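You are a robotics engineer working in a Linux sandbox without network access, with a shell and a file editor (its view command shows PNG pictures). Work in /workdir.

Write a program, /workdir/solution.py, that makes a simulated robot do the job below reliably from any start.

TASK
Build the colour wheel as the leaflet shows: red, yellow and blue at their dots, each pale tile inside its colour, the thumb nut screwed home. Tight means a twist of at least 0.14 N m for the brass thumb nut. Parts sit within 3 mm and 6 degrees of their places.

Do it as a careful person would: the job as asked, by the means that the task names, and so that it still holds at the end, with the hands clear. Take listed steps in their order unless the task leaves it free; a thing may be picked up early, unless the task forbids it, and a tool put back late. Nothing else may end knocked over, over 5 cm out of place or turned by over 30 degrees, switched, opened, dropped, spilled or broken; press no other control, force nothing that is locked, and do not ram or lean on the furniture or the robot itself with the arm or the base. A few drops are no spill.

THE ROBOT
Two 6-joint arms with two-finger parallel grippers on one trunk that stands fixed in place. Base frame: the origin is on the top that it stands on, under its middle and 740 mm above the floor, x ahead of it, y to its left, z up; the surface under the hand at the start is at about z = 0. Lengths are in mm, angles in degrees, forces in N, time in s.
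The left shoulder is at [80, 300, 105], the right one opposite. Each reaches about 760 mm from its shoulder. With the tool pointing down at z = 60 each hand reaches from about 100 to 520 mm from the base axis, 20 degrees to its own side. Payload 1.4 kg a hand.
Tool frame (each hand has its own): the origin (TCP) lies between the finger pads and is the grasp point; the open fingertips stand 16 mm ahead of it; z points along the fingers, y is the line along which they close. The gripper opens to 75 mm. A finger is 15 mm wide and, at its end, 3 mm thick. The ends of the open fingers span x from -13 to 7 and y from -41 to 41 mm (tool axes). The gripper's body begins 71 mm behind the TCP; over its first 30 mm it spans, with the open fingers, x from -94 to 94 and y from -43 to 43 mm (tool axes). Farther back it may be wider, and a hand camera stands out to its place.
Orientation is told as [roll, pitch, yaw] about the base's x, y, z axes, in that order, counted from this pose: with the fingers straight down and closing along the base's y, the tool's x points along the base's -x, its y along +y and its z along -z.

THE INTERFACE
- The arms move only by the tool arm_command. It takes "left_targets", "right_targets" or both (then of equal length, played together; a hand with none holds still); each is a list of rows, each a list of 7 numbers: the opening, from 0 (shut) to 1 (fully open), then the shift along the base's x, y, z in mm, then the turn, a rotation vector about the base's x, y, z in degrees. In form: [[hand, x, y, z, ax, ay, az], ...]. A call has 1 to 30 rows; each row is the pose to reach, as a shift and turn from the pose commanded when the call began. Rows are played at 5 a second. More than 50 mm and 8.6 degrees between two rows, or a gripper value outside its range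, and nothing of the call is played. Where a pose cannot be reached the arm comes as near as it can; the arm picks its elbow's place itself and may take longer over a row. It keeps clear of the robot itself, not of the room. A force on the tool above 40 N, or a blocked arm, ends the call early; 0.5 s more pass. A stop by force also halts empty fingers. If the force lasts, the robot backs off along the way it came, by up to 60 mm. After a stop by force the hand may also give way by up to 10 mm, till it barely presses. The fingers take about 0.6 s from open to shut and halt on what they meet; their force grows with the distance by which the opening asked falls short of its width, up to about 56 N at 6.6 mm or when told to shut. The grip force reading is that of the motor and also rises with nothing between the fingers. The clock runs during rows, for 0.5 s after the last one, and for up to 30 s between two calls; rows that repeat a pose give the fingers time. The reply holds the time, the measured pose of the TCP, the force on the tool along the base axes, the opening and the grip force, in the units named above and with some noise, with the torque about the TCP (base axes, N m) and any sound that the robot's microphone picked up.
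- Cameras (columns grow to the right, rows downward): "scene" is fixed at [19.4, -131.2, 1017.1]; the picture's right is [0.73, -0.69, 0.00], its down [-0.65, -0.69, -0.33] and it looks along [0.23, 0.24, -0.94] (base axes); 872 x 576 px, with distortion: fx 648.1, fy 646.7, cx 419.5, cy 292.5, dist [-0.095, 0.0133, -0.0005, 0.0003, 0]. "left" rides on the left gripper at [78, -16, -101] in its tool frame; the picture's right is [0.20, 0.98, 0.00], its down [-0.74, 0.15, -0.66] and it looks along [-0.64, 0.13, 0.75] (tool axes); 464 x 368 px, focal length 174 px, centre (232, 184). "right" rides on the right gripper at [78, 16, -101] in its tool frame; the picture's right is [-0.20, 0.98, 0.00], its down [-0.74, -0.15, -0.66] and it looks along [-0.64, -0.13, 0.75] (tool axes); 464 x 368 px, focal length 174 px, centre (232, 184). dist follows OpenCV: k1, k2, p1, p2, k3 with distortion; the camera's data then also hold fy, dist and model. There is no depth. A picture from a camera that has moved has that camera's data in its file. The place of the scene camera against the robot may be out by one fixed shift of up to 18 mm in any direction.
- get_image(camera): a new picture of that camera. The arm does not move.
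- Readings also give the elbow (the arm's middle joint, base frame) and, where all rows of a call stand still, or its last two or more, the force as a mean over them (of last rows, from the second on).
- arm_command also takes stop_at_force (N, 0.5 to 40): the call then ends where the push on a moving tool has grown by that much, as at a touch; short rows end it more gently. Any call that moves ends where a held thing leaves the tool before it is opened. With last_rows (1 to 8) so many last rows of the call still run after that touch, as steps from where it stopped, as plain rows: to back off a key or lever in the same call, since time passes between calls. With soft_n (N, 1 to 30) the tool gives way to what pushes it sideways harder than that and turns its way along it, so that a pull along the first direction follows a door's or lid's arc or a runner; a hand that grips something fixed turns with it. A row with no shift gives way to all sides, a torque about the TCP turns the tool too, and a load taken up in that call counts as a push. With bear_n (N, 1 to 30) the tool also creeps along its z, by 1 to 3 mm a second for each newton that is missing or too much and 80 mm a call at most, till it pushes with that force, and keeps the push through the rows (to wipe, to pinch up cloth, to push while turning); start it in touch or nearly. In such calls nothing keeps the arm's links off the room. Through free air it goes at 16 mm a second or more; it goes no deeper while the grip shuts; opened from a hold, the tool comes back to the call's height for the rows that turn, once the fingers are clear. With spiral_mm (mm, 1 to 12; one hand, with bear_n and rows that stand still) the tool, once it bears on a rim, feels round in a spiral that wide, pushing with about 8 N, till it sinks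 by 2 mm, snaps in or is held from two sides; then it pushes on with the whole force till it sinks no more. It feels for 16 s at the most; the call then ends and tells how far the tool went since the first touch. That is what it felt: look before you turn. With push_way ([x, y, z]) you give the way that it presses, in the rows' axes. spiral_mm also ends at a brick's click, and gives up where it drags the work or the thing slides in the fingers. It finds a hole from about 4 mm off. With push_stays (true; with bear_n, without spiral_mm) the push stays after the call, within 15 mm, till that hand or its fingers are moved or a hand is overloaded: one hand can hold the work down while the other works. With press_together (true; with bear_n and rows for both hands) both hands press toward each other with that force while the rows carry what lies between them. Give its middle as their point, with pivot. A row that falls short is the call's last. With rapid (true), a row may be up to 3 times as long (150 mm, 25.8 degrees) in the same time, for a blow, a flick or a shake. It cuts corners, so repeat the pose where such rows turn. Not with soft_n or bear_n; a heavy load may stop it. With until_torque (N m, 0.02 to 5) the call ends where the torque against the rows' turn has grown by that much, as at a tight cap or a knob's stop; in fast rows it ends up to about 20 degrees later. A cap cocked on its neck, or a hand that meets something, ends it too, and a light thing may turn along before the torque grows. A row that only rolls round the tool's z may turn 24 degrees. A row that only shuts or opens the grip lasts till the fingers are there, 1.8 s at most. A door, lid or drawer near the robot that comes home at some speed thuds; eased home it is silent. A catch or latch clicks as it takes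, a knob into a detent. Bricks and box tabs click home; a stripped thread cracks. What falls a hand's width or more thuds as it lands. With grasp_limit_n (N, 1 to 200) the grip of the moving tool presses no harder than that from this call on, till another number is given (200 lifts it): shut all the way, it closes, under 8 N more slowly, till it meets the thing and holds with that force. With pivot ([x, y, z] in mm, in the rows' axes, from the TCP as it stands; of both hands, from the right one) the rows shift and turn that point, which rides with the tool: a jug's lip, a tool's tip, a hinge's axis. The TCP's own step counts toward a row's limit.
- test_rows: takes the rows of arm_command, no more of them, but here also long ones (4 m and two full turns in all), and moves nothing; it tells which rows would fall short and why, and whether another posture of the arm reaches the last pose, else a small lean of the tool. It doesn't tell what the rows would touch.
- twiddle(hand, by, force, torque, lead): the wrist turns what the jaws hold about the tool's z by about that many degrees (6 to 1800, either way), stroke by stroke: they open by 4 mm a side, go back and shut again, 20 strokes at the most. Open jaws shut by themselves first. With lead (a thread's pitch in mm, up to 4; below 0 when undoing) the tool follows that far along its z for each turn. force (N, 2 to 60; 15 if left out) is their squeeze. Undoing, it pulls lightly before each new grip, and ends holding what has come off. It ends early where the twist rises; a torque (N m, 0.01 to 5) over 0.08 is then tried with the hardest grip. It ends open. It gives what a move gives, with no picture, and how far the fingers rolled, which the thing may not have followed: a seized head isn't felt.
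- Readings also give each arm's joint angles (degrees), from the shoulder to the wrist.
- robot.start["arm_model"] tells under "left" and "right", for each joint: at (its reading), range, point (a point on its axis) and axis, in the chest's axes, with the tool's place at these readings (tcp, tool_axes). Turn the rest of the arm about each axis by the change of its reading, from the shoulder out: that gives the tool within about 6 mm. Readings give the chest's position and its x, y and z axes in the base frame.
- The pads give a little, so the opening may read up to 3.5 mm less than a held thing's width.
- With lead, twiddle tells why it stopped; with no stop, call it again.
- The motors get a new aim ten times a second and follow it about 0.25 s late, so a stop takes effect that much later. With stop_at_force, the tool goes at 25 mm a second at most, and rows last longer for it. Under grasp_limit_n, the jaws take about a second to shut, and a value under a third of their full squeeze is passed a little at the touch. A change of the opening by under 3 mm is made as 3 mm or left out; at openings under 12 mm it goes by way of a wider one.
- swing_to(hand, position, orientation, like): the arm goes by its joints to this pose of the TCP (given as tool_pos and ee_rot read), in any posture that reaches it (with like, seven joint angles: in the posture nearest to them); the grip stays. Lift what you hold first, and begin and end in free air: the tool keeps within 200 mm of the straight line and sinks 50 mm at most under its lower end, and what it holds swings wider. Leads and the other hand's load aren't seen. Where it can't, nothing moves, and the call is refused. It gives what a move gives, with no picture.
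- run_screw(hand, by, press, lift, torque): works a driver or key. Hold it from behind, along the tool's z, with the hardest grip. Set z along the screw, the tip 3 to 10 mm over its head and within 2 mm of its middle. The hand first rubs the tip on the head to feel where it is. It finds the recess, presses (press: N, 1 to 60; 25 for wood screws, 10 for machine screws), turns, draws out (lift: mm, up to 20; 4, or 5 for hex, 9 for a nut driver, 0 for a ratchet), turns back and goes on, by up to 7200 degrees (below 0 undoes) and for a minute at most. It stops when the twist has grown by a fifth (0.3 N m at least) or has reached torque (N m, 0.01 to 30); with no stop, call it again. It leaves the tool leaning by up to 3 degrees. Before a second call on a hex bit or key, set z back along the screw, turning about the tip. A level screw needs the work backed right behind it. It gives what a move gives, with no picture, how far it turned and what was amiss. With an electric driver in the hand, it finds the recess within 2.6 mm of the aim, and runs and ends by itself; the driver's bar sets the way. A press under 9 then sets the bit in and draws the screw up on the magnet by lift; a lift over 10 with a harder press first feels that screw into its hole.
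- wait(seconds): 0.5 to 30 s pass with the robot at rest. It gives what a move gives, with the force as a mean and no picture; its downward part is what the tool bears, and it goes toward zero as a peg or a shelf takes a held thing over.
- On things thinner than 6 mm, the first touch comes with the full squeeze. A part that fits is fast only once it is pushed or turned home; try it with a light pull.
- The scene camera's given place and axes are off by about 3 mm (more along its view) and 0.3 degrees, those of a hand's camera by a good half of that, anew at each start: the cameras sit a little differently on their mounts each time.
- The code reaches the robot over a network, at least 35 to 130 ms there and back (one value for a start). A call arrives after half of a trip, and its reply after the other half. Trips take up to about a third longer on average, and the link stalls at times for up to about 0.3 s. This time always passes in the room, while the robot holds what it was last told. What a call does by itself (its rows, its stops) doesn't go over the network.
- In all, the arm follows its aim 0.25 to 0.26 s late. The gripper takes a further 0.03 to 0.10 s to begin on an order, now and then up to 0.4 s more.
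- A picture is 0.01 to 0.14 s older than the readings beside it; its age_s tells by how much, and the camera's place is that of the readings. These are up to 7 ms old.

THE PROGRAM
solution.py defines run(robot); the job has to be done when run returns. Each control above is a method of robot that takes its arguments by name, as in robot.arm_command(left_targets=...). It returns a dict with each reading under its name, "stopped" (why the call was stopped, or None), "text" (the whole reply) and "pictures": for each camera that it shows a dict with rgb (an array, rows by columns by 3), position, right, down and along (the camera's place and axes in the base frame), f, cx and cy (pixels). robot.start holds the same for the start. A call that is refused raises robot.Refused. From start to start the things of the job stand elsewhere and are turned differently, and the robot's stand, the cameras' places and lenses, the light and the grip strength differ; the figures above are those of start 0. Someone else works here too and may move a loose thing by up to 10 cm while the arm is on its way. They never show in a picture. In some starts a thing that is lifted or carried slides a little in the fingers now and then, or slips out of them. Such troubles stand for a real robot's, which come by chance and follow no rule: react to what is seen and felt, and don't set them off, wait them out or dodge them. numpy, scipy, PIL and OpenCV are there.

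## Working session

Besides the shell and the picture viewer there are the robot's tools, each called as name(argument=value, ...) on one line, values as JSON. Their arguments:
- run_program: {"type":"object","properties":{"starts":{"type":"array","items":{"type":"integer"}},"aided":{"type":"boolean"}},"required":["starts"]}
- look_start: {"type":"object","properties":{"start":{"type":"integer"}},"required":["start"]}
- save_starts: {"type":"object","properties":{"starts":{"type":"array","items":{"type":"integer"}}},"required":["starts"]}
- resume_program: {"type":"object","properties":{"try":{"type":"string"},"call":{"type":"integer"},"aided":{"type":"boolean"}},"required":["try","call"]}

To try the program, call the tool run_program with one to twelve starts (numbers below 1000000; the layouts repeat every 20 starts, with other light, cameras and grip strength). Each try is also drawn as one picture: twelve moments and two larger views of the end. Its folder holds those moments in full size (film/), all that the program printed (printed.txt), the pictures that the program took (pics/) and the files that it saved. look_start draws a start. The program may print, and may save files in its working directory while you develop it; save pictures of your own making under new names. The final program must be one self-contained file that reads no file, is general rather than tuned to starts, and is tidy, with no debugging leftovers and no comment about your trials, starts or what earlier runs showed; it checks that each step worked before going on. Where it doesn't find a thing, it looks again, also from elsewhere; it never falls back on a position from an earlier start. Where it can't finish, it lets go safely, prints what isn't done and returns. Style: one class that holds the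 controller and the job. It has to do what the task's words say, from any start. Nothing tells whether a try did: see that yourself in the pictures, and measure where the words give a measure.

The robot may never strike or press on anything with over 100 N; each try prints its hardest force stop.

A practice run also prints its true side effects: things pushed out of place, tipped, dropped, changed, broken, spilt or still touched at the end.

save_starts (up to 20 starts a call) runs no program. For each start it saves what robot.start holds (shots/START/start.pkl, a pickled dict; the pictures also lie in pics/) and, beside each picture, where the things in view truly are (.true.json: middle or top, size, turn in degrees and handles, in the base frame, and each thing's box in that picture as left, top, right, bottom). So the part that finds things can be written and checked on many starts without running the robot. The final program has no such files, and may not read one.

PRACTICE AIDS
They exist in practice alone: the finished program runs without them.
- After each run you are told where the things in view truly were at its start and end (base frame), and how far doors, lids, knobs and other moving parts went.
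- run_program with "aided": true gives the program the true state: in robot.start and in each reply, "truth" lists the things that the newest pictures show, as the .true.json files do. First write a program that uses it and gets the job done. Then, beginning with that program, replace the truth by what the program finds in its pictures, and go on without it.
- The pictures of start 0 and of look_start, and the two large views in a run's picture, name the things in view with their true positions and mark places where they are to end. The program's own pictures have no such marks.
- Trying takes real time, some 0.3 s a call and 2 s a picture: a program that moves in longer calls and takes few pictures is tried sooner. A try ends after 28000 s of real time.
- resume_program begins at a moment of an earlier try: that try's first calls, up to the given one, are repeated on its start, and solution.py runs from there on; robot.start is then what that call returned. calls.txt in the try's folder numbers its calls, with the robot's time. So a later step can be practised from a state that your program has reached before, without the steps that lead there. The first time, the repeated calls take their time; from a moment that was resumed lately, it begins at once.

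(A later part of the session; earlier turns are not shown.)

```bash
cd /workdir && sed -n 1,400p src/c_job.py
```

```text
# ----------------------------------------------------------------------------------------- the parts

def list_parts():
    """The parts in the leaflet's order, each with its colour and its seat in the board's frame."""
    def part(name, shape, tint, seat):
        return SimpleNamespace(name=name, shape=shape, tint=tint, seat=seat, placed=False,
                               seen=None, near=np.array([330, 0]), fallen=False, failures=[])

    parts = [part(f"{kind} {name} tile", shape, tints[k],
                  level_pose(0, 0, POCKET_Z - LATTICE_Z, angle * DEG) @ pose_of((shape.seat_radius, 0, 0)))
             for k, (kind, shape) in enumerate((("large", LARGE), ("pale", SMALL)))
             for name, (angle, *tints) in COLOURS.items()]
    z = 0.0
    for name, shape, tint in (("spacer", SPACER, (29, 0.5)), ("pointer", POINTER, None),
                              ("thumb nut", NUT, (42, 0.78))):
        parts.append(part(name, shape, tint, level_pose(0, 0, z, POINTER_YAW)))
        z += shape.top
    return parts


def colour_misfit(part, colours):
    """How far the colours seen of a thing are from a part's; up to about 16 it may be that part."""
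    def misfit(hue, saturation, value, doubt):
        if part.tint is None:
            return (np.maximum(0, value - 0.3) / 0.06) ** 2
        spread = 16 if 90 < part.tint[0] < 320 else 8
        return (wrap(hue - part.tint[0], 360) / spread) ** 2 + ((saturation - part.tint[1]) / 0.09) ** 2 + doubt

    return np.average([min(misfit(*colour.T).min(), 30) for colour in colours],
                      weights=[len(colour) ** -0.5 for colour in colours])


def tipped(out, up, tilt, twist):
    """A tile's pose in the frame of its seat at a stage of TIPPING."""
    return pose_of((out, 0, up), (0, -tilt * DEG, twist * DEG))


def entry_of(part):
    """The pose, in the frame of its seat, in which a part is lined up."""
    if part.shape.hole:
        return pose_of((0, 0, POST_Z - LATTICE_Z - part.seat[2, 3] + HOVER))
    return tipped(*TIPPING[0][:4])


def alike_poses(shape, pose):
    """The poses in which a part looks the same."""
    return [pose @ level_pose(0, 0, 0, yaw) for yaw in np.arange(0, 2 * np.pi - 1e-6, shape.period or np.pi / 6)]


def grasps_of(shape):
    """Poses of the tool in a part's frame, each with a cost, the upright ones first."""
    grasps = []
    for lean, cost in ((0, 0), (10 * DEG, 1.5), (-10 * DEG, 4.5), (20 * DEG, 6), (30 * DEG, 12)):
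        z = shape.grip_z + TIP * (np.cos(lean) - 1) + 5 * abs(np.sin(lean))     # the fingertips stay as high
        for yaw in (0, 180) if shape is POINTER else range(-105, 106, 15) if shape is SMALL else range(-180, 180, 15):
            grasps.append((upright(0, 0, z, yaw * DEG, lean), cost))
    return grasps


def near_fingers(point):
    """Whether a point in the tool's frame is beside the slightly open fingers and hardly clear of them."""
    x, y, depth = point[0], abs(point[1]), (TIP - point[2]) / 74
    return depth > 0 and np.hypot(x, y) > 10 and -14 - 56 * depth < x < 13 + 5 * depth and y < 21 + 20 * depth


class ColourWheel:
    """The controller of both arms, and the job."""

    def __init__(self, robot):
        self.robot, self.reply = robot, robot.start
        self.arms = [describe_arm(robot.start, side) for side in ("left", "right")]
        self.parts = list_parts()
        self.held = None                        # the part in hand
        self.taken, self.grip = None, None      # its pose in the tool's frame when it was taken, and now
        self.homes = []                         # where the parts lay at first
        self.far = 510.0                        # the leaflet stands beyond this x
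        self.tight = False

    # ---------------------------------------------------------------------------------------- moving

    def command(self, arm, rows, aim, **options):
        """Play rows that end at this aim. False if the arm was stopped; its aim is then where it stands."""
        self.reply = self.robot.arm_command(**{arm.side + "_targets": rows}, **options)
        tool = read_tool(self.reply, arm.side)
        self.read_joints(arm, tool)
        self.log('call', 'arm_command', arm, {arm.side + '_targets': rows, **options})  #DEV
        stopped = self.reply["stopped"] or "out of reach" in self.reply["text"]
        arm.aim = tool if stopped else aim
        return not stopped

    def read_joints(self, arm, tool):
        """Take over the arm's joint readings, refined by the finer reading of its tool."""
        coarse = np.radians(self.reply[arm.side + "_joint angles"])[JOINTS]
        fine = solve(arm, tool, coarse)
        arm.joints = coarse if fine is None else fine

    def width(self, arm):
        return self.reply[arm.side + "_width"]

    def tool(self, arm):
        return true_tool(arm, arm.joints)

    def play(self, arm, path):
        """Send an arm along these joint readings, about one row for each. False if it was stopped."""
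        poses = [arm.aim]
        for pose in (forward(arm, joints)[0] for joints in path if joints is not None):
            last = poses[-1]
            shift, turn = pose[:3, 3] - last[:3, 3], turn_of(pose @ inverse(last))
            steps = int(max(np.linalg.norm(shift) / 48, np.linalg.norm(turn) / (8.3 * DEG))) + 1
            poses += [moved(last, shift * k / steps, turn * k / steps) for k in range(1, steps + 1)]
        poses.pop(0)
        while poses:
            rows = []
            while poses and len(rows) < 30:
                turn = turn_of(poses[0] @ inverse(arm.aim)) / DEG
                if np.linalg.norm(turn) > 165:
                    break
                last = poses.pop(0)
                rows.append(np.r_[arm.opening / OPEN, last[:3, 3] - arm.aim[:3, 3], turn].tolist())
            if not self.command(arm, rows, last):
                return False
        return True

    def ease_along(self, arm, legs, fade=10):
        """Short moves, each a pose, the push there and a number of rows, with a dither against sticking."""
        path = [solve(arm, arm.aim, arm.joints)]
        for pose, force, rows in legs:
            goal = joints_pushing(arm, pose, np.array(force, float))
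            if goal is None or path[0] is None:
                return False
            path += list(np.linspace(path[-1], goal, rows + 1)[1:])
        path = path[1:] + path[-1:] * fade
        return self.play(arm, [joints + DITHER * (-1) ** k * min(1, (len(path) - 1 - k) / fade)
                               for k, joints in enumerate(path)])

    def ease_to(self, arm, tool):
        """A short move through free air, from which the arm's lag is learnt."""
        distance = np.linalg.norm(tool[:3, 3] - self.tool(arm)[:3, 3])
        if self.ease_along(arm, [(tool, (0, 0, 0), int(distance / 7) + 1)]):
            read = read_tool(self.reply, arm.side)
            lag = read[:3, 3] - arm.aim[:3, 3]
            arm.aim = moved(arm.aim, np.where(abs(lag) > 4, 0.8, [0.5, 0.5, 0.2]) * lag,
                            0.4 * turn_of(read @ inverse(arm.aim)))

    def touch_down(self, arm, tool):
        """Lower the hand till it rests lightly on something that is expected at this pose."""
        for beyond in (7, 12):
            self.ease_along(arm, [(moved(tool, (0, 0, -beyond)), (0, 0, 0), 5)], 6)
            if self.tool(arm)[2, 3] > tool[2, 3] - beyond + 5:
                return True
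        return False

    def vertical(self, arm, start, z, pace=20.0):
        """Joint readings that take the tool from a pose straight up or down to a height."""
        heights = np.linspace(start[2, 3], z, int(abs(z - start[2, 3]) / pace) + 2)[1:]
        return [joints_leaning(arm, at_height(start, height)) for height in heights]

    def cruising_height(self, arm, tool):
        """The TCP height at which the hand and its load pass over the knobs and, near it, over the post."""
        below, span = (self.held.shape.grip_z, max(50, self.held.shape.span)) if self.held else (16, 50)
        near = np.clip((span + 80 - gap(tool, arm.board)) / 50, 0, 1) if arm.board is not None else 1
        return below + 54 + 36 * near

    def travel(self, arm, goal):
        """Up, across and down to a tool pose. False if the arm didn't get there."""
        if arm.parked:
            for other in self.arms:
                if not other.parked:
                    self.park(other)
        arm.parked = False
        here = self.tool(arm)
        above = [at_height(pose, max(pose[2, 3], self.cruising_height(arm, pose))) for pose in (here, goal)]
        first, last = (joints_leaning(arm, pose) for pose in above)
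        if first is None or last is None:
            return False
        path = self.vertical(arm, here, above[0][2, 3]) + [first]
        steps = int(max(gap(here, goal) / 32, abs(last - first).max() / (7 * DEG))) + 2
        for share in np.linspace(0, 1, steps + 1)[1:]:
            pose = true_tool(arm, first + (last - first) * share)
            pose[0, 3] = min(pose[0, 3], max(here[0, 3], goal[0, 3]) + 5)
            z = (1 - share) * above[0][2, 3] + share * above[1][2, 3]
            path.append(joints_leaning(arm, at_height(pose, max(z, self.cruising_height(arm, pose)))))
        path += [last] + self.vertical(arm, above[1], goal[2, 3])
        self.play(arm, path + path[-1:])
        return np.linalg.norm(self.tool(arm)[:3, 3] - goal[:3, 3]) < 16

    def rise(self, arm, by, pace=10.0):
        here = self.tool(arm)
        path = self.vertical(arm, here, here[2, 3] + by, pace)
        self.play(arm, path + path[-1:])

    def set_jaws(self, arm, opening, **options):
        """Open or shut the jaws while the hand stands still."""
        arm.opening = opening
        self.command(arm, [[opening / OPEN, 0, 0, 0, 0, 0, 0]] * 2, arm.aim, **options)

    def park(self, arm):
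        """Move a hand out of the other one's way."""
        arm.parked = False
        self.travel(arm, upright(330, arm.sign * 450, 120, arm.sign * 0.4))
        arm.parked = True

    # --------------------------------------------------------------------------------------- looking

    def look(self, arm):
        """A new view from an arm's camera."""
        picture = self.robot.get_image(camera=arm.side)["pictures"][arm.side]
        self.read_joints(arm, read_camera(picture) @ inverse(arm.mount))
        tool = self.tool(arm)
        self.log('view', arm, picture, SimpleNamespace(pose=tool @ true_mount(arm)))  #DEV
        return make_view(picture, tool @ true_mount(arm), tool, self.width(arm) + 1, arm.white)

    def fit_board(self, view, pose, spread):
        """Refine the board's pose on the edges that its tiles leave in sight."""
        view = SimpleNamespace(**{**vars(view), "hidden": view.hidden.copy()})
        for part in self.parts:
            if part.placed:
                hide(view, part.shape, pose @ part.seat @ pose_of((0, 0, 4)), 1)
        sigma = (10, 10, 4 * spread, spread, spread, 10)
        fit = fit_edges(view, None, levelled(pose, LATTICE_Z), sigma, (6, 4, 2.5, 1.5, 1.5))
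        self.note('board', fit.share, fit.count, fit.pose[:3, 3], turn_of(fit.pose) / DEG)  #DEV
        self.log('fit', None, fit)  #DEV
        return fit.pose if fit.share > 0.6 and fit.count > 70 else None

    def find_board(self, arm, view, spread=0.5):
        """Bring the board's pose up to date from a picture; spread is how far (degrees) the hand may lean."""
        pose = self.fit_board(view, arm.board, spread)
        if pose is None:
            self.note('BOARD LOST')  #DEV
            fit = spot_board(view, self.tool(arm)[:3, 3], [np.zeros(2)])
            pose = None if fit is None else self.fit_board(view, fit.pose, spread)
            if pose is None:
                return False
            change = levelled(pose, LATTICE_Z) @ inverse(levelled(arm.board, LATTICE_Z))
            for other in self.arms:
                other.board = None if other.board is None else change @ other.board
        arm.board = pose
        return True

    def seek_board(self, arm):
        """Look for the board from several sides, and give the picture that shows it."""
        self.note('SEEK BOARD')  #DEV
        for turn, lean in ((0, 0), (50, 0), (-50, 0), (0, 15), (0, -15)):
            self.travel(arm, self.viewpoint(arm, arm.board, turn * DEG, lean * DEG, 145))
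            view = self.look(arm)
            if self.find_board(arm, view, 1.0):
                return view
        raise RuntimeError("the board can't be found")

    def look_at_board(self, arm):
        """A picture that shows the board: from where the hand is or, failing that, from elsewhere."""
        view = self.look(arm)
        return view if self.find_board(arm, view) else self.seek_board(arm)

    def viewpoint(self, arm, target, turn, lean, z=125):
        """A tool pose that looks at a target, turned by so much from the arm's own heading."""
        yaw = bearing(arm, target) + turn
        place = target[:2, 3] - (40 + 200 * lean) * np.array([np.cos(yaw), np.sin(yaw)])
        base = arm.points[0, :2]
        radius = np.linalg.norm(place - base)
        return upright(*(base + (place - base) * np.clip(radius, 210, 390) / radius), z, yaw, lean)

    def fit_errors(self, arm, sightings, touched=False):
        """Choose the arm's errors so that all sightings show one level board. Gives the worst misfit."""
        spread = np.r_[np.array([0.6, 0.6, 0.6, 4, 3, 2]) * DEG, [2] * 3, [0.15 * DEG] * 3]
        noise = np.array([0.8, 0.8, 0.5, 0.1 * DEG, 0.1 * DEG, 0.2 * DEG])

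        def boards(errors):
            return [true_tool(arm, joints, errors) @ true_mount(arm, errors) @ seen for joints, seen in sightings]

        def misfits(values):
            errors, board = values[:15], inverse(level_pose(*values[15:17], LATTICE_Z, values[17]))
            tip = carry(inverse(true_mount(arm, errors) @ sightings[-1][1]), np.array([0, 0, TIP]))
            at_home = true_tool(arm, arm.at, errors)[:3, 3] - arm.home[:3, 3]
            return np.concatenate([offset_of(board @ pose) / noise for pose in boards(errors)]
                                  + [[touched * tip[2] / 0.2], errors[:12] / spread, at_home / (3, 3, 12)])

        last = boards(arm.errors)[-1]
        result = least_squares(misfits, np.r_[arm.errors, last[:2, 3], yaw_of(last)], x_scale="jac")
        arm.errors = result.x[:15]
        arm.board = boards(arm.errors)[-1]
        self.note('calib', arm.side, arm.errors[:6] / DEG, arm.errors[6:9], arm.errors[12:], 'worst', abs(result.fun[:-15]).max(), 'board', arm.board[:3, 3], yaw_of(arm.board) / DEG)  #DEV
        return abs(result.fun[:-15]).max()

    def calibrate(self, arm):
        """Learn an arm's errors and its camera's colour cast from several views of the board."""
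        tilts = [np.array([a, b]) * DEG for a in (-4, 0, 4) for b in (-4, 0, 4)]
        for x, y in ((310, 100), (260, 40), (330, 180), (240, 140)):
            self.travel(arm, upright(x, arm.sign * y, 140, -arm.sign * 0.4))
            view = self.look(arm)
            fit = spot_board(view, self.tool(arm)[:3, 3], tilts)
            if fit is None:
                continue
            sightings, whites = [(arm.joints, inverse(view.pose) @ fit.pose)], [rim_colours(view, fit.pose)]
            worst = self.fit_errors(arm, sightings)
            for turn, lean, z in ((75, 0, 125), (0, -12, 110), (-75, 0, 125), (0, 18, 125)):
                self.travel(arm, self.viewpoint(arm, arm.board, turn * DEG, lean * DEG, z))
                view = self.look(arm)
                if self.find_board(arm, view, 3 / len(sightings)):
                    sightings.append((arm.joints, inverse(view.pose) @ arm.board))
                    whites.append(rim_colours(view, arm.board))
                    worst = self.fit_errors(arm, sightings)
            arm.white = white_of(np.vstack(whites))
            self.note('white', arm.white)  #DEV
            if len(sightings) >= 4 and worst < 5 and self.touch_rim(arm):
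                sightings.append((arm.joints, inverse(self.tool(arm) @ true_mount(arm)) @ arm.board))
                worst = self.fit_errors(arm, sightings, True)
                self.rise(arm, 30)
                if worst < 5:
                    return
        raise RuntimeError("the board can't be found")

    def touch_rim(self, arm):
        """Rest the shut fingertips on the board's rim and look at the board from there."""
        heading = bearing(arm, arm.board)
        x, y = arm.board[:2, 3] - DOT_RADIUS * np.array([np.cos(heading), np.sin(heading)])
        tool = upright(x, y, LATTICE_Z + TIP, heading)
        arm.opening = 0
        self.travel(arm, moved(tool, (0, 0, 20)))
        self.ease_to(arm, moved(tool, (0, 0, 9)))
        return self.touch_down(arm, tool) and self.find_board(arm, self.look(arm))

    def recognise(self, arm, view):
        """Add the loose things in a picture to those seen before."""
        loose = [part for part in self.parts if not part.placed]
        fits = []
        for shape in (LARGE, SMALL, SPACER, POINTER, NUT):
            alike = [part for part in loose if part.shape is shape]
            fits += [fit for fit in (spot_parts(view, shape, self.tool(arm)[:3, 3], TRAY_Z, FLAT) if alike else [])
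                     if fit.worth > shape.least and gap(fit.pose, arm.board) > BOARD_RADIUS
                     and min(colour_misfit(part, fit.colours) for part in alike) < 16]
        self.share_out(fits)

    def share_out(self, fits=()):
        """Decide by shape and colour which of the loose things, known or newly seen, is which part."""
        loose, things = [part for part in self.parts if not part.placed], []
        for fit in sorted([part.seen for part in loose if part.seen] + list(fits), key=lambda fit: -fit.worth):
            same = next((thing for thing in things if gap(thing.pose, fit.pose) < 22), None)
            if same is None and fit.pose[0, 3] < self.far:
                things.append(fit)
            elif same and same.shape is fit.shape:
                same.colours = same.colours + fit.colours
        misfits = np.array([[colour_misfit(part, thing.colours) if thing.shape is part.shape else np.inf
                             for thing in things] for part in loose])
        likely = misfits < np.minimum(16, misfits.min(0) + 4)
        costs = np.where(likely, misfits + [20 * (1 - thing.worth) for thing in things], 30)
        choice = dict(zip(*linear_sum_assignment(costs)))
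        for k, part in enumerate(loose):
            before = part.seen  #DEV
            part.seen = things[choice[k]] if k in choice and likely[k, choice[k]] else None
            if part.seen and before is not part.seen: self.log('fit', part.shape, part.seen); self.note('  saw', part.name, part.seen.worth, part.seen.pose[:3, 3], yaw_of(part.seen.pose) / DEG, part.seen.colours[0][0], misfits[k, choice[k]], 'SWAP' if before and gap(before.pose, part.seen.pose) > 22 else '')  #DEV

    def recognise_fallen(self, arm, view, part):
        """Look for a part that fell: it may lie askew, on the board or on other parts."""
        others = [arm.board @ other.seat if other.placed else other.seen.pose
                  for other in self.parts if other.shape is part.shape and (other.placed or other.seen)]
        fits = [fit for floor in (TRAY_Z, POCKET_Z, LATTICE_Z)
                for fit in spot_parts(view, part.shape, self.tool(arm)[:3, 3], floor, ASKEW)
                if fit.worth > part.shape.least and colour_misfit(part, fit.colours) < 7 and fit.pose[0, 3] < self.far
                and all(np.linalg.norm(fit.pose[:3, 3] - pose[:3, 3]) > 8 for pose in others)
                and sum(gap(fit.pose, pose) < 18 for _, _, pose in part.failures) < 3]
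        for fit in fits: self.note('  fallen?', fit.worth, fit.share, fit.pose[:3, 3], turn_of(fit.pose) / DEG, colour_misfit(part, fit.colours))  #DEV
        part.seen = max(fits, key=lambda fit: fit.worth - colour_misfit(part, fit.colours) / 40, default=None)
        if part.seen: self.log('fit', part.shape, part.seen)  #DEV

    def survey(self, arm):
        """Look over the tray on this arm's side of the board."""
        middle = arm.board[1, 3] + arm.sign * 265
        arm.opening = OPEN
        for x, y, lean in ((380, -50, 0), (250, -50, -12), (250, 50, -12), (380, 50, 0)):
            self.travel(arm, upright(x, middle + arm.sign * y, 90, 0, lean * DEG))
            self.recognise(arm, self.look(arm))

    def search(self, part):
        """Look for a part all over the table, first near where it was last; then once more, as if it had fallen."""
        self.note('SEARCH', part.name)  #DEV
        places = [part.near] + [np.array([x, y]) for x in (200, 310, 420) for y in range(-480, 481, 120)]
        places.sort(key=lambda place: np.linalg.norm(place - part.near))
        for fallen, (x, y) in product((part.fallen, True), places):
            arm = self.arms[int(y < 0)]
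            arm.opening, part.fallen = OPEN, fallen
            tool = self.viewpoint(arm, level_pose(x + 20, y, 0, 0), 0, -8 * DEG, 90)
            self.travel(arm, at_height(tool, max(90, self.cruising_height(arm, tool))))
            view = self.look(arm)
            self.recognise(arm, view)
            if part.fallen and not part.seen:
                self.recognise_fallen(arm, view, part)
            if part.seen:
                return
        raise RuntimeError(f"the {part.name} can't be found")

    # -------------------------------------------------------------------------------------- planning

    def strain(self, arm, tool):
        """How awkward a tool pose is: near a joint's limit, the arm's base, the mast, the post or the leaflet."""
        corners = carry(tool, BODY)
        from_base, from_mast = (np.linalg.norm(corners[:, :2] - xy, axis=1).min() for xy in (arm.points[0, :2], 0))
        if from_base < 80 or from_mast < 60 or near_fingers(carry(inverse(tool), np.r_[arm.board[:2, 3], POST_Z])):
```

```bash
cd /workdir && sed -n 400,810p src/c_job.py
```

```text
        if from_base < 80 or from_mast < 60 or near_fingers(carry(inverse(tool), np.r_[arm.board[:2, 3], POST_Z])):
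            return np.inf
        room = leeway(arm, joints_for(arm, tool))
        if room < 3.5 * DEG:
            return np.inf
        overhang = (corners[:, 0] - 0.55 * corners[:, 2]).max() - self.far + 10
        return (7 * DEG / room) ** 2 + max(0, 100 - from_base) / 4 + max(0, overhang) / 5

    def best_move(self, part, source, targets, entry, upright_only=False):
        """The cheapest (cost, arm, grasp, target) that takes a part from a pose to one of an arm's targets."""
        best = (np.inf, None, None, None)
        for arm in self.arms:
            for grasp, cost in grasps_of(part.shape):
                if cost >= best[0] or (cost and upright_only):
                    break
                cost += 3 * sum(side == arm.side and np.linalg.norm(turn_of(failed @ inverse(grasp))) < 25 * DEG
                                for side, failed, _ in part.failures)
                cost += self.strain(arm, source @ grasp)
                for target in targets(arm):
                    total = cost
                    for pose in (target @ entry, target):
                        total += self.strain(arm, pose @ grasp) / 2 if total < best[0] else 0
                    if total < best[0]:
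                        best = (total, arm, grasp, target)
        return best

    def free_spot(self, part, yaw):
        """A pose with this yaw on the bare table between the arms, and the room that a part has there."""
        obstacles = [((0, 0), 60), (self.arms[0].board[:2, 3], BOARD_RADIUS)] + [(xy, 70) for xy in self.homes]
        obstacles += [(other.seen.pose[:2, 3], other.shape.span) for other in self.parts
                      if other.seen and other is not part]
        places = np.array(list(product(np.arange(100, self.far - 100, 10), range(-120, 121, 10))))
        outlines = places[:, None] + carry(level_pose(0, 0, 0, yaw), raised(part.shape.points[::3], 0))[:, :2]
        room = np.min([np.linalg.norm(outlines - xy, axis=2).min(1) - radius for xy, radius in obstacles], axis=0)
        best = np.argmax(np.minimum(room, 35) - np.linalg.norm(places - (210, 0), axis=1) / 20)
        return level_pose(*places[best], 0, yaw), room[best]

    def plan(self, part):
        """The arm, grasp and target for a part's next move, and whether that only sets it down on the way."""
        def direct(source):
            return self.best_move(part, source, lambda arm: alike_poses(part.shape, arm.board @ part.seat),
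                                  entry_of(part), part.shape is NUT)

        lying, relay = levelled(part.seen.pose), False
        cost, *move = (np.inf,) if part.fallen else direct(lying)
        for yaw in np.arange(0, part.shape.period or 1e-3, np.pi / 6):
            spot, room = self.free_spot(part, yaw)
            onward = 3.5 + max(0, 20 - room) / 2
            onward += direct(spot)[0] if onward + 0.5 < cost else np.inf
            if onward < cost:
                stops = alike_poses(part.shape, spot)
                first, *way = self.best_move(part, lying, lambda arm: stops, pose_of((0, 0, 15)))
                if first + onward < cost:
                    cost, move, relay = first + onward, way, True
        if cost == np.inf:
            raise RuntimeError(f"the {part.name} is out of reach")
        self.note('PLAN', part.name, move[0].side, 'cost', cost, 'yaw', yaw_of(move[1] @ DOWN) / DEG, 'lean', tilt_of(move[1]) / DEG, 'relay', relay, move[2][:2, 3])  #DEV
        return (*move, relay)

    # -------------------------------------------------------------------------------------- handling

    def refit(self, view, part, slack):
        """Bring a lying part's pose up to date if it is still there, give or take the slack."""
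        thing, play = part.seen, ASKEW if part.fallen else FLAT
        steps = {0, -slack, slack}
        fit = max((fit_edges(view, part.shape, moved(thing.pose, shift), (8, 8, *play, 8), (6, 4, 2.5, 1.5, 1.5))
                   for shift in product(steps, steps, steps if part.fallen else [0])), key=share_of)
        colour = colour_of(view, part.shape, fit.pose)
        self.note('refit', fit.share, fit.count, offset_of(inverse(thing.pose) @ fit.pose)[:3], 'z', fit.pose[2, 3], 'tilt', tilt_of(fit.pose) / DEG, colour[0], colour_misfit(part, [colour]))  #DEV
        self.log('fit', part.shape, fit)  #DEV
        if fit.share < part.shape.least or fit.count < 30 or colour_misfit(part, [colour]) > 25:
            return False
        thing.pose, thing.colours = fit.pose if part.fallen else levelled(fit.pose), thing.colours + [colour]
        return True

    def approach(self, arm, part, grasp):
        """Bring the open fingers just above a part's grip, following it in pictures. False if it isn't there."""
        def above(height):
            return moved(levelled(thing.pose) @ grasp, (0, 0, height))

        thing = part.seen
        arm.opening, part.near = 2 * part.shape.radius + 11, thing.pose[:2, 3]
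        self.travel(arm, above(32))
        view = self.look(arm)
        if not self.refit(view, part, 9):
            self.note('MOVED', part.name)  #DEV
            part.seen = None
            self.recognise(arm, view)
            return False
        if gap(self.tool(arm), above(32)) > 7:
            self.ease_to(arm, above(28))
        for tolerance in (2.5, 2.5, 4):
            self.ease_to(arm, above(8))
            self.refit(self.look(arm), part, 0)
            if gap(self.tool(arm), above(8)) < tolerance:
                self.share_out()
                return part.seen is thing
        self.note('NO APPROACH')  #DEV
        return False

    def pick(self, arm, part, grasp):
        """Feel for the height of a part that the fingers are above, and lift it. False if that fails."""
        shape, lying = part.shape, levelled(part.seen.pose)
        resting = moved(grasp, (0, 0, TIP - shape.grip_z if shape.hole else 0))
        touched = self.touch_down(arm, lying @ resting)
        felt = self.tool(arm)[2, 3] - resting[2, 3]
        if felt > lying[2, 3] + (12 if part.fallen else 7):
            self.note('BLOCKED', felt - lying[2, 3])  #DEV
            return False
        if touched:
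            lying[2, 3] = felt
        if shape.hole or not touched:
            self.ease_to(arm, lying @ grasp)
        self.set_jaws(arm, 0, grasp_limit_n=200)
        self.held, self.taken = part, inverse(self.tool(arm)) @ lying
        self.note('shut', self.width(arm), 'touched', touched, 'z', lying[2, 3], 'seen', part.seen.pose[2, 3], 'off', (grasp @ self.taken)[:3, 3])  #DEV
        self.taken[1, 3] = 0
        self.grip = self.taken
        if self.holding(arm):
            self.rise(arm, 30)
            if self.check_grip(arm, self.look(arm)):
                return True
        self.let_go(arm)
        return False

    def holding(self, arm):
        """Whether the jaws are as wide as the part in hand."""
        return abs(self.width(arm) + 1.5 - 2 * self.held.shape.radius) < 4

    def let_go(self, arm):
        """Open the jaws a little and draw them up; a part that they no longer hold counts as fallen."""
        part, pose = self.held, self.tool(arm) @ self.grip
        part.near, part.seen.pose = pose[:2, 3], levelled(pose, min(TRAY_Z, pose[2, 3]))
        part.fallen, self.held = not self.holding(arm), None
        if part.fallen:
            self.note('LOST', part.name, self.width(arm), pose[:3, 3])  #DEV
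            print(f"The {part.name} isn't in the fingers.")
            part.seen = None
        self.set_jaws(arm, 2 * part.shape.radius + 11)
        self.rise(arm, 30)

    def check_grip(self, arm, view):
        """Measure how the held part sits in the fingers, and hide it in the view. False if it's gone."""
        shape, tool = self.held.shape, self.tool(arm)
        if not self.holding(arm):
            return False
        fit = max((fit_edges(view, shape, tool @ pose_of((shift, 0, 0)) @ self.grip, (3, 0.5, 0.3, 0.4, 0.4, 6),
                             prior=tool @ self.taken, axes=tool) for shift in (0, -2.5, 2.5)), key=share_of)
        loose = max((fit_edges(view, shape, tool @ pose_of((0, 0, dz)) @ self.grip, (2, 0.5, 5, 1, 8, 6), (6, 4, 2.5, 1.5, 1.5), tool @ self.taken, tool) for dz in (0, 5)), key=share_of)  #DEV
        self.log('fit', shape, fit)  #DEV
        self.note('grip', fit.share, fit.count, 'change', offset_of(inverse(tool @ self.taken) @ fit.pose) / [1, 1, 1, DEG, DEG, DEG], 'at', (inverse(tool) @ fit.pose)[:3, 3], 'loose', loose.share, (inverse(tool) @ loose.pose)[:3, 3], turn_of(inverse(tool) @ loose.pose @ inverse(self.taken)) / DEG, 'true', self.truth(self.held, fit.pose))  #DEV
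        self.grip = inverse(tool) @ fit.pose
        hide(view, shape, fit.pose, 3)
        return True

    def hand_for(self, pose):
        """The tool pose that holds the part in this pose."""
        return pose @ inverse(self.grip)

    def held_offset(self, arm, pose):
        """How far the held part is from a pose, in that pose's axes."""
        return offset_of(inverse(pose) @ self.tool(arm) @ self.grip)

    def set_down(self, arm, target):
        """Leave the held part in this pose on the table or a tray. False if it fell."""
        part = self.held
        if self.holding(arm):
            self.travel(arm, self.hand_for(moved(target, (0, 0, 15))))
        if self.holding(arm):
            self.touch_down(arm, self.hand_for(target))
        self.let_go(arm)
        return not part.fallen

    def line_up(self, arm, entry):
        """Hold the part at a pose in the board's frame, going by pictures that show both. False if that fails."""
        for _ in range(8):
            goal = self.hand_for(arm.board @ entry)
            if not self.holding(arm) or leeway(arm, joints_for(arm, goal)) < 2 * DEG:
                return False
            high = gap(goal, self.tool(arm)) > 15
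            if high:
                self.travel(arm, at_height(goal, max(goal[2, 3] + 8, self.cruising_height(arm, goal))))
            else:
                if self.tool(arm)[2, 3] > goal[2, 3] + 20:
                    self.travel(arm, moved(goal, (0, 0, 8)))
                self.ease_to(arm, goal)
            view = self.look(arm)
            if not self.check_grip(arm, view):
                return False
            if not self.find_board(arm, view):
                self.seek_board(arm)
                continue
            miss = self.held_offset(arm, arm.board @ entry)
            self.note('lineup', miss / [1, 1, 1, DEG, DEG, DEG])  #DEV
            if not high and np.hypot(*miss[:2]) < 1.8:
                break
        return np.linalg.norm(self.held_offset(arm, arm.board @ entry)[:3]) < 5

    def tip_in(self, arm, seat):
        """Dip a tile's inner edge into its pocket, slide it against the inner wall and lay it flat."""
        self.ease_along(arm, [(self.hand_for(seat @ tipped(*place)), seat[:3, :3] @ (-inward, 0, -down), rows)
                              for *place, inward, down, rows in TIPPING[1:]], 6)
        self.note('TIPPED', self.held.name, self.held_offset(arm, seat) / [1, 1, 1, DEG, DEG, DEG])  #DEV
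        return self.held_offset(arm, seat)[2] < 2.5

    def slip_on(self, arm, seat):
        """Feel a part onto the post in a small spiral and lower it; the nut only as far as the thread."""
        def leg(x, y, z, rows, push=0.0):
            return self.hand_for(seat @ pose_of((x, y, z))), (0, 0, -push), rows

        top = entry_of(self.held)[2, 3] - HOVER
        spiral = np.c_[fan(0, 4 * np.pi, 11) * np.linspace(2, 4.5, 11)[:, None], top - np.linspace(4, 7, 11)]
        self.ease_along(arm, [leg(0, 0, top - 4, 6), *(leg(*place, 2) for place in spiral), leg(0, 0, top - 10, 5)], 6)
        self.note('SLIPPED', self.held.name, top, self.held_offset(arm, seat) / [1, 1, 1, DEG, DEG, DEG])  #DEV
        sunk = top - self.held_offset(arm, seat)[2]
        if self.held.shape is NUT:
            return sunk > 3.2
        if sunk < 4:
            return False
        self.ease_along(arm, [leg(0, 0, top / 3, 6), leg(0, 0, 0, 6, 2.5)], 6)
        self.note('LOWERED', self.held.name, self.held_offset(arm, seat) / [1, 1, 1, DEG, DEG, DEG])  #DEV
        return self.held_offset(arm, seat)[2] < 3

    def insert(self, arm, target):
        """Bring the held part to its seat and leave it there. False if it was put back or fell."""
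        part = self.held
        seat = inverse(arm.board) @ target
        for _ in range(2):
            if not self.line_up(arm, seat @ entry_of(part)):
                break
            if (self.slip_on if part.shape.hole else self.tip_in)(arm, arm.board @ seat) and self.holding(arm):
                self.let_go(arm)
                part.seen, part.placed = None, part.shape is NUT or self.seated(arm, part)
                part.fallen = not part.placed
                return part.placed
            self.rise(arm, entry_of(part)[2, 3] - self.held_offset(arm, arm.board @ seat)[2], 4)
        self.note('PUT BACK', part.name)  #DEV
        self.set_down(arm, part.seen.pose)
        return False

    def seated(self, arm, part):
        """Whether the part that was just let go is seen in its place."""
        view = self.look_at_board(arm)
        fit = fit_edges(view, part.shape, arm.board @ part.seat, (1, 1, 0.3, 0.3, 0.3, 1.5), (2.5, 1.5, 1.5))
        self.log('fit', part.shape, fit)  #DEV
        self.note('seated', part.name, fit.share, fit.count, offset_of(inverse(arm.board @ part.seat) @ fit.pose) / [1, 1, 1, DEG, DEG, DEG], colour_misfit(part, [colour_of(view, part.shape, fit.pose)]), 'NOT SEATED' if fit.share <= 0.35 else '')  #DEV
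        return fit.share > 0.35

    # -------------------------------------------------------------------------------------- screwing

    def nut_hand(self, arm, yaw, height):
        """The tool pose that grips the nut when that stands so high above its seat."""
        return upright(*arm.board[:2, 3], LATTICE_Z + self.parts[-1].seat[2, 3] + height + NUT.grip_z + 3, yaw)

    def longest_stroke(self, arm):
        """The longest run of clockwise yaws, up to a good half turn, through which an arm can turn the nut."""
        runs = [[]]
        for yaw in bearing(arm, arm.board) + np.arange(119, -120, -7) * DEG:
            free = all(self.strain(arm, self.nut_hand(arm, yaw, height)) < 6 for height in (0, 10))
            runs.append(runs[-1] + [yaw] if free else [])
        return max(runs, key=len)[-29:]

    def nut_height(self, arm, estimate):
        """How high the nut stands above its seat, sought near an estimate; that itself if a picture doesn't tell."""
        view = self.look(arm)
        if not self.find_board(arm, view):
            return estimate
        seat = levelled(arm.board) @ self.parts[-1].seat
        fit = max((fit_edges(view, NUT, moved(seat, (0, 0, z)), (0.3, 0.3, 3, 0.3, 0.3, 1), (2.5, 1.5, 1.5))
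                   for z in (estimate - 2, estimate, estimate + 2)), key=share_of)
        self.log('fit', NUT, fit)  #DEV
        self.note('NUT seen', fit.share, fit.count, (inverse(seat) @ fit.pose)[:3, 3])  #DEV
        return fit.pose[2, 3] - seat[2, 3] if fit.share > NUT.least else estimate

    def swing_round_nut(self, arm, yaw, height):
        """Bring the open fingers round the nut at this yaw."""
        goal, here = self.nut_hand(arm, yaw, height), self.tool(arm)
        arm.opening = 2 * NUT.radius + 12
        if gap(goal, here) > 5 or here[2, 3] > goal[2, 3] + 12:
            self.travel(arm, moved(goal, (0, 0, 20)))
            self.look_at_board(arm)
            self.travel(arm, self.nut_hand(arm, yaw, height + 20))
        else:
            heading = bearing(arm, arm.board)
            start = heading + wrap(yaw_of(here @ DOWN) - heading)
            yaws = np.linspace(start, yaw, int(abs(yaw - start) / (7.5 * DEG)) + 2)
            self.play(arm, [joints_leaning(arm, self.nut_hand(arm, step, height)) for step in yaws])
        self.ease_to(arm, self.nut_hand(arm, yaw, height))

    def turn_nut(self, arm, yaws, height, push):
        """Turn the gripped nut through these yaws while bearing down on it. Gives the twist that is read."""
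        path = [joints_pushing(arm, self.nut_hand(arm, yaw, height), np.array([0, 0, -push])) for yaw in yaws]
        self.play(arm, path + path[-1:] * 2)
        self.note('nut turned', yaw_of(self.tool(arm) @ DOWN) / DEG, self.width(arm), self.reply[arm.side + '_force'], self.reply[arm.side + '_ft_torque'], (inverse(self.nut_hand(arm, yaws[-1], height)) @ self.tool(arm))[:3, 3])  #DEV
        return self.reply[arm.side + "_ft_torque"][2]

    def tighten(self, arm, stroke, height, twists):
        """One stroke in small steps, pressing the board down so that it stays put. True if the nut got tight.

        The twists read so far are nearly all the wrist's own friction, so only what exceeds their median counts.
        """
        self.turn_nut(arm, stroke[:1], height, 5)
        tight = False
        for yaw in np.arange(stroke[0], stroke[-1], -3.5 * DEG):
            twists.append(self.turn_nut(arm, [yaw], height, 10))
            beyond = np.array(twists[-5:]) - np.median(twists)
            tight = beyond[-1] > TIGHT + 0.16 or beyond.mean() > TIGHT + 0.08
            if tight or self.reply["stopped"] or self.width(arm) < 2 * NUT.radius - 4:
                break
        hand = self.tool(arm)
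        self.play(arm, [joints_pushing(arm, hand, np.array([0, 0, -push])) for push in (8, 6, 4, 2, 0, 0)])
        self.note('NUT tight', tight, beyond, np.median(twists))  #DEV
        return tight

    def screw_home(self, nut):
        """Run the nut down in long, light strokes, and tighten it when it is near the pointer."""
        arm, stroke = max(((arm, self.longest_stroke(arm)) for arm in self.arms), key=lambda pair: len(pair[1]))
        self.note('NUT stroke', arm.side, len(stroke))  #DEV
        if len(stroke) < 3:
            raise RuntimeError("the thumb nut is out of reach")
        drop = PITCH * (stroke[0] - stroke[-1]) / (2 * np.pi)
        height, expected, twists, tight = 8.0, 10.0, [], False
        while not tight and expected > -10:
            self.swing_round_nut(arm, stroke[0], height)
            height, expected = self.nut_height(arm, max(0, height - drop)), expected - drop
            last = min(height, expected) < drop + 0.7
            if last: self.checkpoint('tighten')  #DEV
            self.set_jaws(arm, 0, grasp_limit_n=45 if last else 15)
            nut.placed = abs(self.width(arm) - 2 * NUT.radius) < 4
            if nut.placed and last:
                tight = self.tighten(arm, stroke, height, twists)
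            elif nut.placed:
                twists.append(self.turn_nut(arm, stroke, height, 1.5))
            self.set_jaws(arm, 2 * NUT.radius + 12)
            if not nut.placed:
                nut.fallen, height = True, 8.0
                self.install(nut)
        self.rise(arm, 25)
        self.tight = tight and self.nut_height(arm, height) < 2.5

    # --------------------------------------------------------------------------------------- the job

    def install(self, part):
        """Get a part into its place, in as many moves and tries as that takes."""
        for _ in range(14):
            if not part.seen:
                self.search(part)
            arm, grasp, target, relay = self.plan(part)
            lying, deliver = part.seen.pose, self.set_down if relay else self.insert
            if not (self.approach(arm, part, grasp) and self.pick(arm, part, grasp) and deliver(arm, target)):
                print(f"The {part.name} needs another try.")
                part.failures.append((arm.side, grasp, lying))
            elif part.placed:
                return
        raise RuntimeError(f"the {part.name} doesn't go into its place")

    def prepare(self):
        """Calibrate the arms, and find the board and every part."""
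        for arm in self.arms:
            self.calibrate(arm)
            self.survey(arm)
        for part in self.parts:
            if not part.seen:
                self.search(part)
        self.homes = [part.seen.pose[:2, 3] for part in self.parts if part.seen]
        self.far = sorted(x for x, _ in self.homes)[-2] + 45
        self.share_out()

    def assemble(self):
        """Put the parts in place in the leaflet's order, and screw the nut home."""
        for part in self.parts:
            if part.placed: continue  #DEV
            self.checkpoint('before ' + part.name)  #DEV
            self.install(part)
        self.checkpoint('nut on')  #DEV
        self.screw_home(self.parts[-1])

    def finish(self):
        """Put down what is still in hand, clear the hands away and tell what is left undone."""
        for arm in self.arms:
            if not arm.parked:
                with suppress(self.robot.Refused):
                    if self.held:
                        self.set_down(arm, levelled(self.held.seen.pose))
                    self.park(arm)
        undone = [f"the {part.name} isn't in its place" for part in self.parts if not part.placed]
        undone += [] if self.tight else ["the thumb nut isn't tight"]
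        print("Not done: " + "; ".join(undone) if undone else "The colour wheel is built and its nut is tight.")

    def work(self):
        """Do the whole job."""
        try:
            self.prepare()
            self.assemble()
        except (RuntimeError, self.robot.Refused) as trouble:
            print("Stopped:", trouble)
            self.note('FAIL', trouble)  #DEV
        finally:
            self.finish()


def run(robot):
    ColourWheel(robot).work()
```

```bash
cd /workdir && cat src/z_dev.py build.py; cat tmp/chaos.py; ls tmp | head -200; ls runs | tail -50
```

```text
def tilt_of(pose):
    return np.arccos(np.clip(abs(pose[2, 2]), 0, 1))




import pickle, traceback, time as _time, base64, zlib
np.set_printoptions(precision=2, suppress=True, linewidth=200)
def _fmt(v):
    if isinstance(v, (float, np.floating)): return '%.2f' % v
    if isinstance(v, (np.ndarray, list, tuple)):
        try: return '[' + ' '.join('%.2f' % x for x in np.ravel(v)) + ']'
        except Exception: return str(v)
    return str(v)
def _shape_name(s): return None if s is None else [n for n in ('LARGE', 'SMALL', 'SPACER', 'POINTER', 'NUT') if globals()[n] is s][0]
class Proxy:
    def __init__(self, robot): self._r = robot; self.truth = robot.start.get('truth'); self.history = []
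    def __getattr__(self, name): return getattr(self._r, name)
    def get_image(self, **k):
        r = self._r.get_image(**k); self.truth = r.get('truth'); self.history.append(self.truth); return r
    drop = 0
    def arm_command(self, **k):
        job = self.job
        key = [n for n in k if n.endswith('_targets')][0]; rows = k[key]
        if job.held and rows[0][0] == 0 and 'grasp_limit_n' not in k and job.held.name not in job.dropped and job.rng.random() < self.drop * (2.5 if len(rows) > 8 and job.held.near is not None and abs(np.array(rows)[:, 1:3]).max() > 40 else .5):
            job.dropped.append(job.held.name); n = job.rng.integers(1, min(28, len(rows)) + 1)
            r = self._r.arm_command(**{key: rows[:n] + [[.6] + rows[n - 1][1:]] * 2})
            r = dict(self._r.arm_command(**{key: [[0, 0, 0, 0, 0, 0, 0]] * 2})); r['stopped'] = 'SIMULATED DROP'
            job.note('DROP', job.held.name, r[key[:-8] + '_tool_pos'])
            return r
        return self._r.arm_command(**k)
class Dev(ColourWheel):
    shift = 0
    def install(self, part):
        if self.rng.random() < self.shift:
            b = levelled(self.arms[0].board, LATTICE_Z); a = self.rng.uniform(0, 6.3); d = self.rng.uniform(20, 80)
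            c = b @ level_pose(d * np.cos(a), d * np.sin(a), 0, self.rng.uniform(-.4, .4)) @ inverse(b)
            for arm in self.arms: arm.board = c @ arm.board
            self.note('SHIFT BOARD', d)
        super().install(part)
    def ease_along(self, arm, legs, fade=10):
        done = super().ease_along(arm, legs, fade); pose = legs[-1][0]
        self.note('ease miss', np.r_[self.tool(arm)[:3, 3] - pose[:3, 3], turn_of(self.tool(arm) @ inverse(pose)) / DEG], 'F', self.reply[arm.side + '_force'])
        return done
    def truth(self, part, pose):
        T = self.robot.truth or []
        T = T.get('things', []) if isinstance(T, dict) else T
        key = part.name.replace('pale', 'small pale')
        for t in T:
            if key in t['name']: return 'dz %.1f tilt %s' % (t['foot_top_z'][1] - pose[2, 3] - part.shape.top, t['tilt'])
    def __init__(self, robot):
        robot = Proxy(robot); robot.job = self; self.dropped = []; self.rng = np.random.default_rng(int(abs(robot.start['left_tool_pos'][0]) * 10) if 'left_tool_pos' in robot.start else 1)
        self.events = []; self.ncall = 0; self.npic = 0; self.out = open('notes.txt', 'w'); self.states = {}; self.t0 = _time.time()
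        if STATE is None: super().__init__(robot)
        else:
            self.robot, self.reply = robot, robot.start
            d = pickle.loads(zlib.decompress(base64.b64decode(STATE)))
            for p in d['parts']:
                p.shape = globals()[p.shape]
                if p.seen is not None: p.seen.shape = p.shape
            vars(self).update(d)
            if 'left_width' not in self.reply: self.reply = d['last_reply']
    def note(self, *a):
        print('%6.1f c%d p%d' % (self.reply['time_s'], self.ncall, self.npic), *map(_fmt, a), file=self.out, flush=True)
    def log(self, kind, *a):
        if kind == 'call':
            self.ncall += 1
            control, arm, args = a
            r = {k: v for k, v in self.reply.items() if k not in ('pictures', 'truth')}
            self.events.append(('call', self.ncall, control, arm.side, args, r, arm.joints))
            if self.reply['stopped']: self.note('STOPPED', self.reply['stopped'])
            elif 'short' in self.reply['text'] or 'reach' in self.reply['text']: self.note('TEXT', self.reply['text'][:300].replace('\n', ' | '))
        elif kind == 'view':
            self.ncall += 1; self.npic += 1
            arm, picture, view = a
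            self.events.append(('view', self.npic, arm.side, dict(f=picture['f'], cx=picture['cx'], cy=picture['cy'], white=arm.white), view.pose, self.tool(arm), self.width(arm), arm.joints, self.ncall))
        elif kind == 'fit':
            self.events.append(('fit', self.npic, _shape_name(a[0]), a[1].pose, a[1].share, a[1].count))
    def checkpoint(self, name):
        d = {k: v for k, v in vars(self).items() if k not in ('robot', 'reply', 'events', 'out', 'states', 't0', 'rng')}
        d['last_reply'] = {k: v for k, v in self.reply.items() if k not in ('pictures', 'truth')}
        shapes = [p.shape for p in self.parts]
        for p in self.parts:
            p.shape = _shape_name(p.shape)
            if p.seen is not None: p.seen.shape = None
        self.states[self.ncall] = (name, pickle.dumps(d))
        for p, s in zip(self.parts, shapes):
            p.shape = s
            if p.seen is not None: p.seen.shape = s
        self.note('CHECKPOINT', name)
def run(robot):
    job = Dev(robot)
    try:
        MAIN(job)
    except Exception:
        job.note(traceback.format_exc()); print(traceback.format_exc()[-300:])
    job.note('END real', _time.time() - job.t0)
    pickle.dump((job.events, job.states, job.robot.history), open('log.pkl', 'wb'))
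    print('time', job.reply['time_s'], 'placed', sum(p.placed for p in job.parts))
"""build.py final | dev [main.py [run_dir ncall]]"""
import sys,re,pickle,base64,zlib
from types import SimpleNamespace
src=''.join(open(f'src/{n}.py').read() for n in ('a_head','b_arm','c_job'))
if sys.argv[1]=='final':
    src=''.join(l for l in src.splitlines(True) if '#DEV' not in l)
else:
    state=None
    if len(sys.argv)>3:
        state=base64.b64encode(zlib.compress(pickle.load(open(sys.argv[3]+'/log.pkl','rb'))[1][int(sys.argv[4])][1])).decode()
    src+=open('src/z_dev.py').read()+f'STATE = {state!r}\n'
    src+=open(sys.argv[2]).read() if len(sys.argv)>2 else 'def MAIN(job): job.work()\n'
compile(src,'solution.py','exec')
open('solution.py','w').write(src); print(len(src.splitlines()),'lines')
def MAIN(job):
    job.robot.drop = 0.07; job.shift = 0.05
    job.work()
104.png
112.png
a.png
all.txt
b.png
cal.pkl
cd.pkl
cd2.pkl
chaos.py
final_018.py
final_026.py
h_left.png
h_right.png
leaf.png
lf.py
m0.png
m12.png
m16.png
m4.png
m8.png
nh.py
notes.txt
poses.pkl
s0.png
s1.png
sheet.py
slip.py
snd.py
t1.py
t2.py
t3.py
t4.py
t5.py
tp0.txt
tp1.txt
tp2.txt
tp3.txt
unused.py
x
015_start67
015_start68
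015_start69
015_start72
015_start77
016_start67
017_start100
017_start104
017_start107
017_start110
017_start111
017_start112
017_start113
017_start114
017_start115
017_start116
017_start118
017_start119
018_start10015
018_start1007
018_start11004
018_start12000
018_start2017
018_start3001
018_start4002
018_start5003
018_start6005
018_start7006
018_start8008
018_start9009
019_start12000
019_start3001
020_start3001
021_start3001
022_start3001
023_start3001
024_start12000
025_start12000
026_start20010
026_start21011
026_start22012
026_start23013
026_start24014
026_start25016
026_start26018
026_start27019
026_start28000
026_start29004
026_start30001
026_start31007
```

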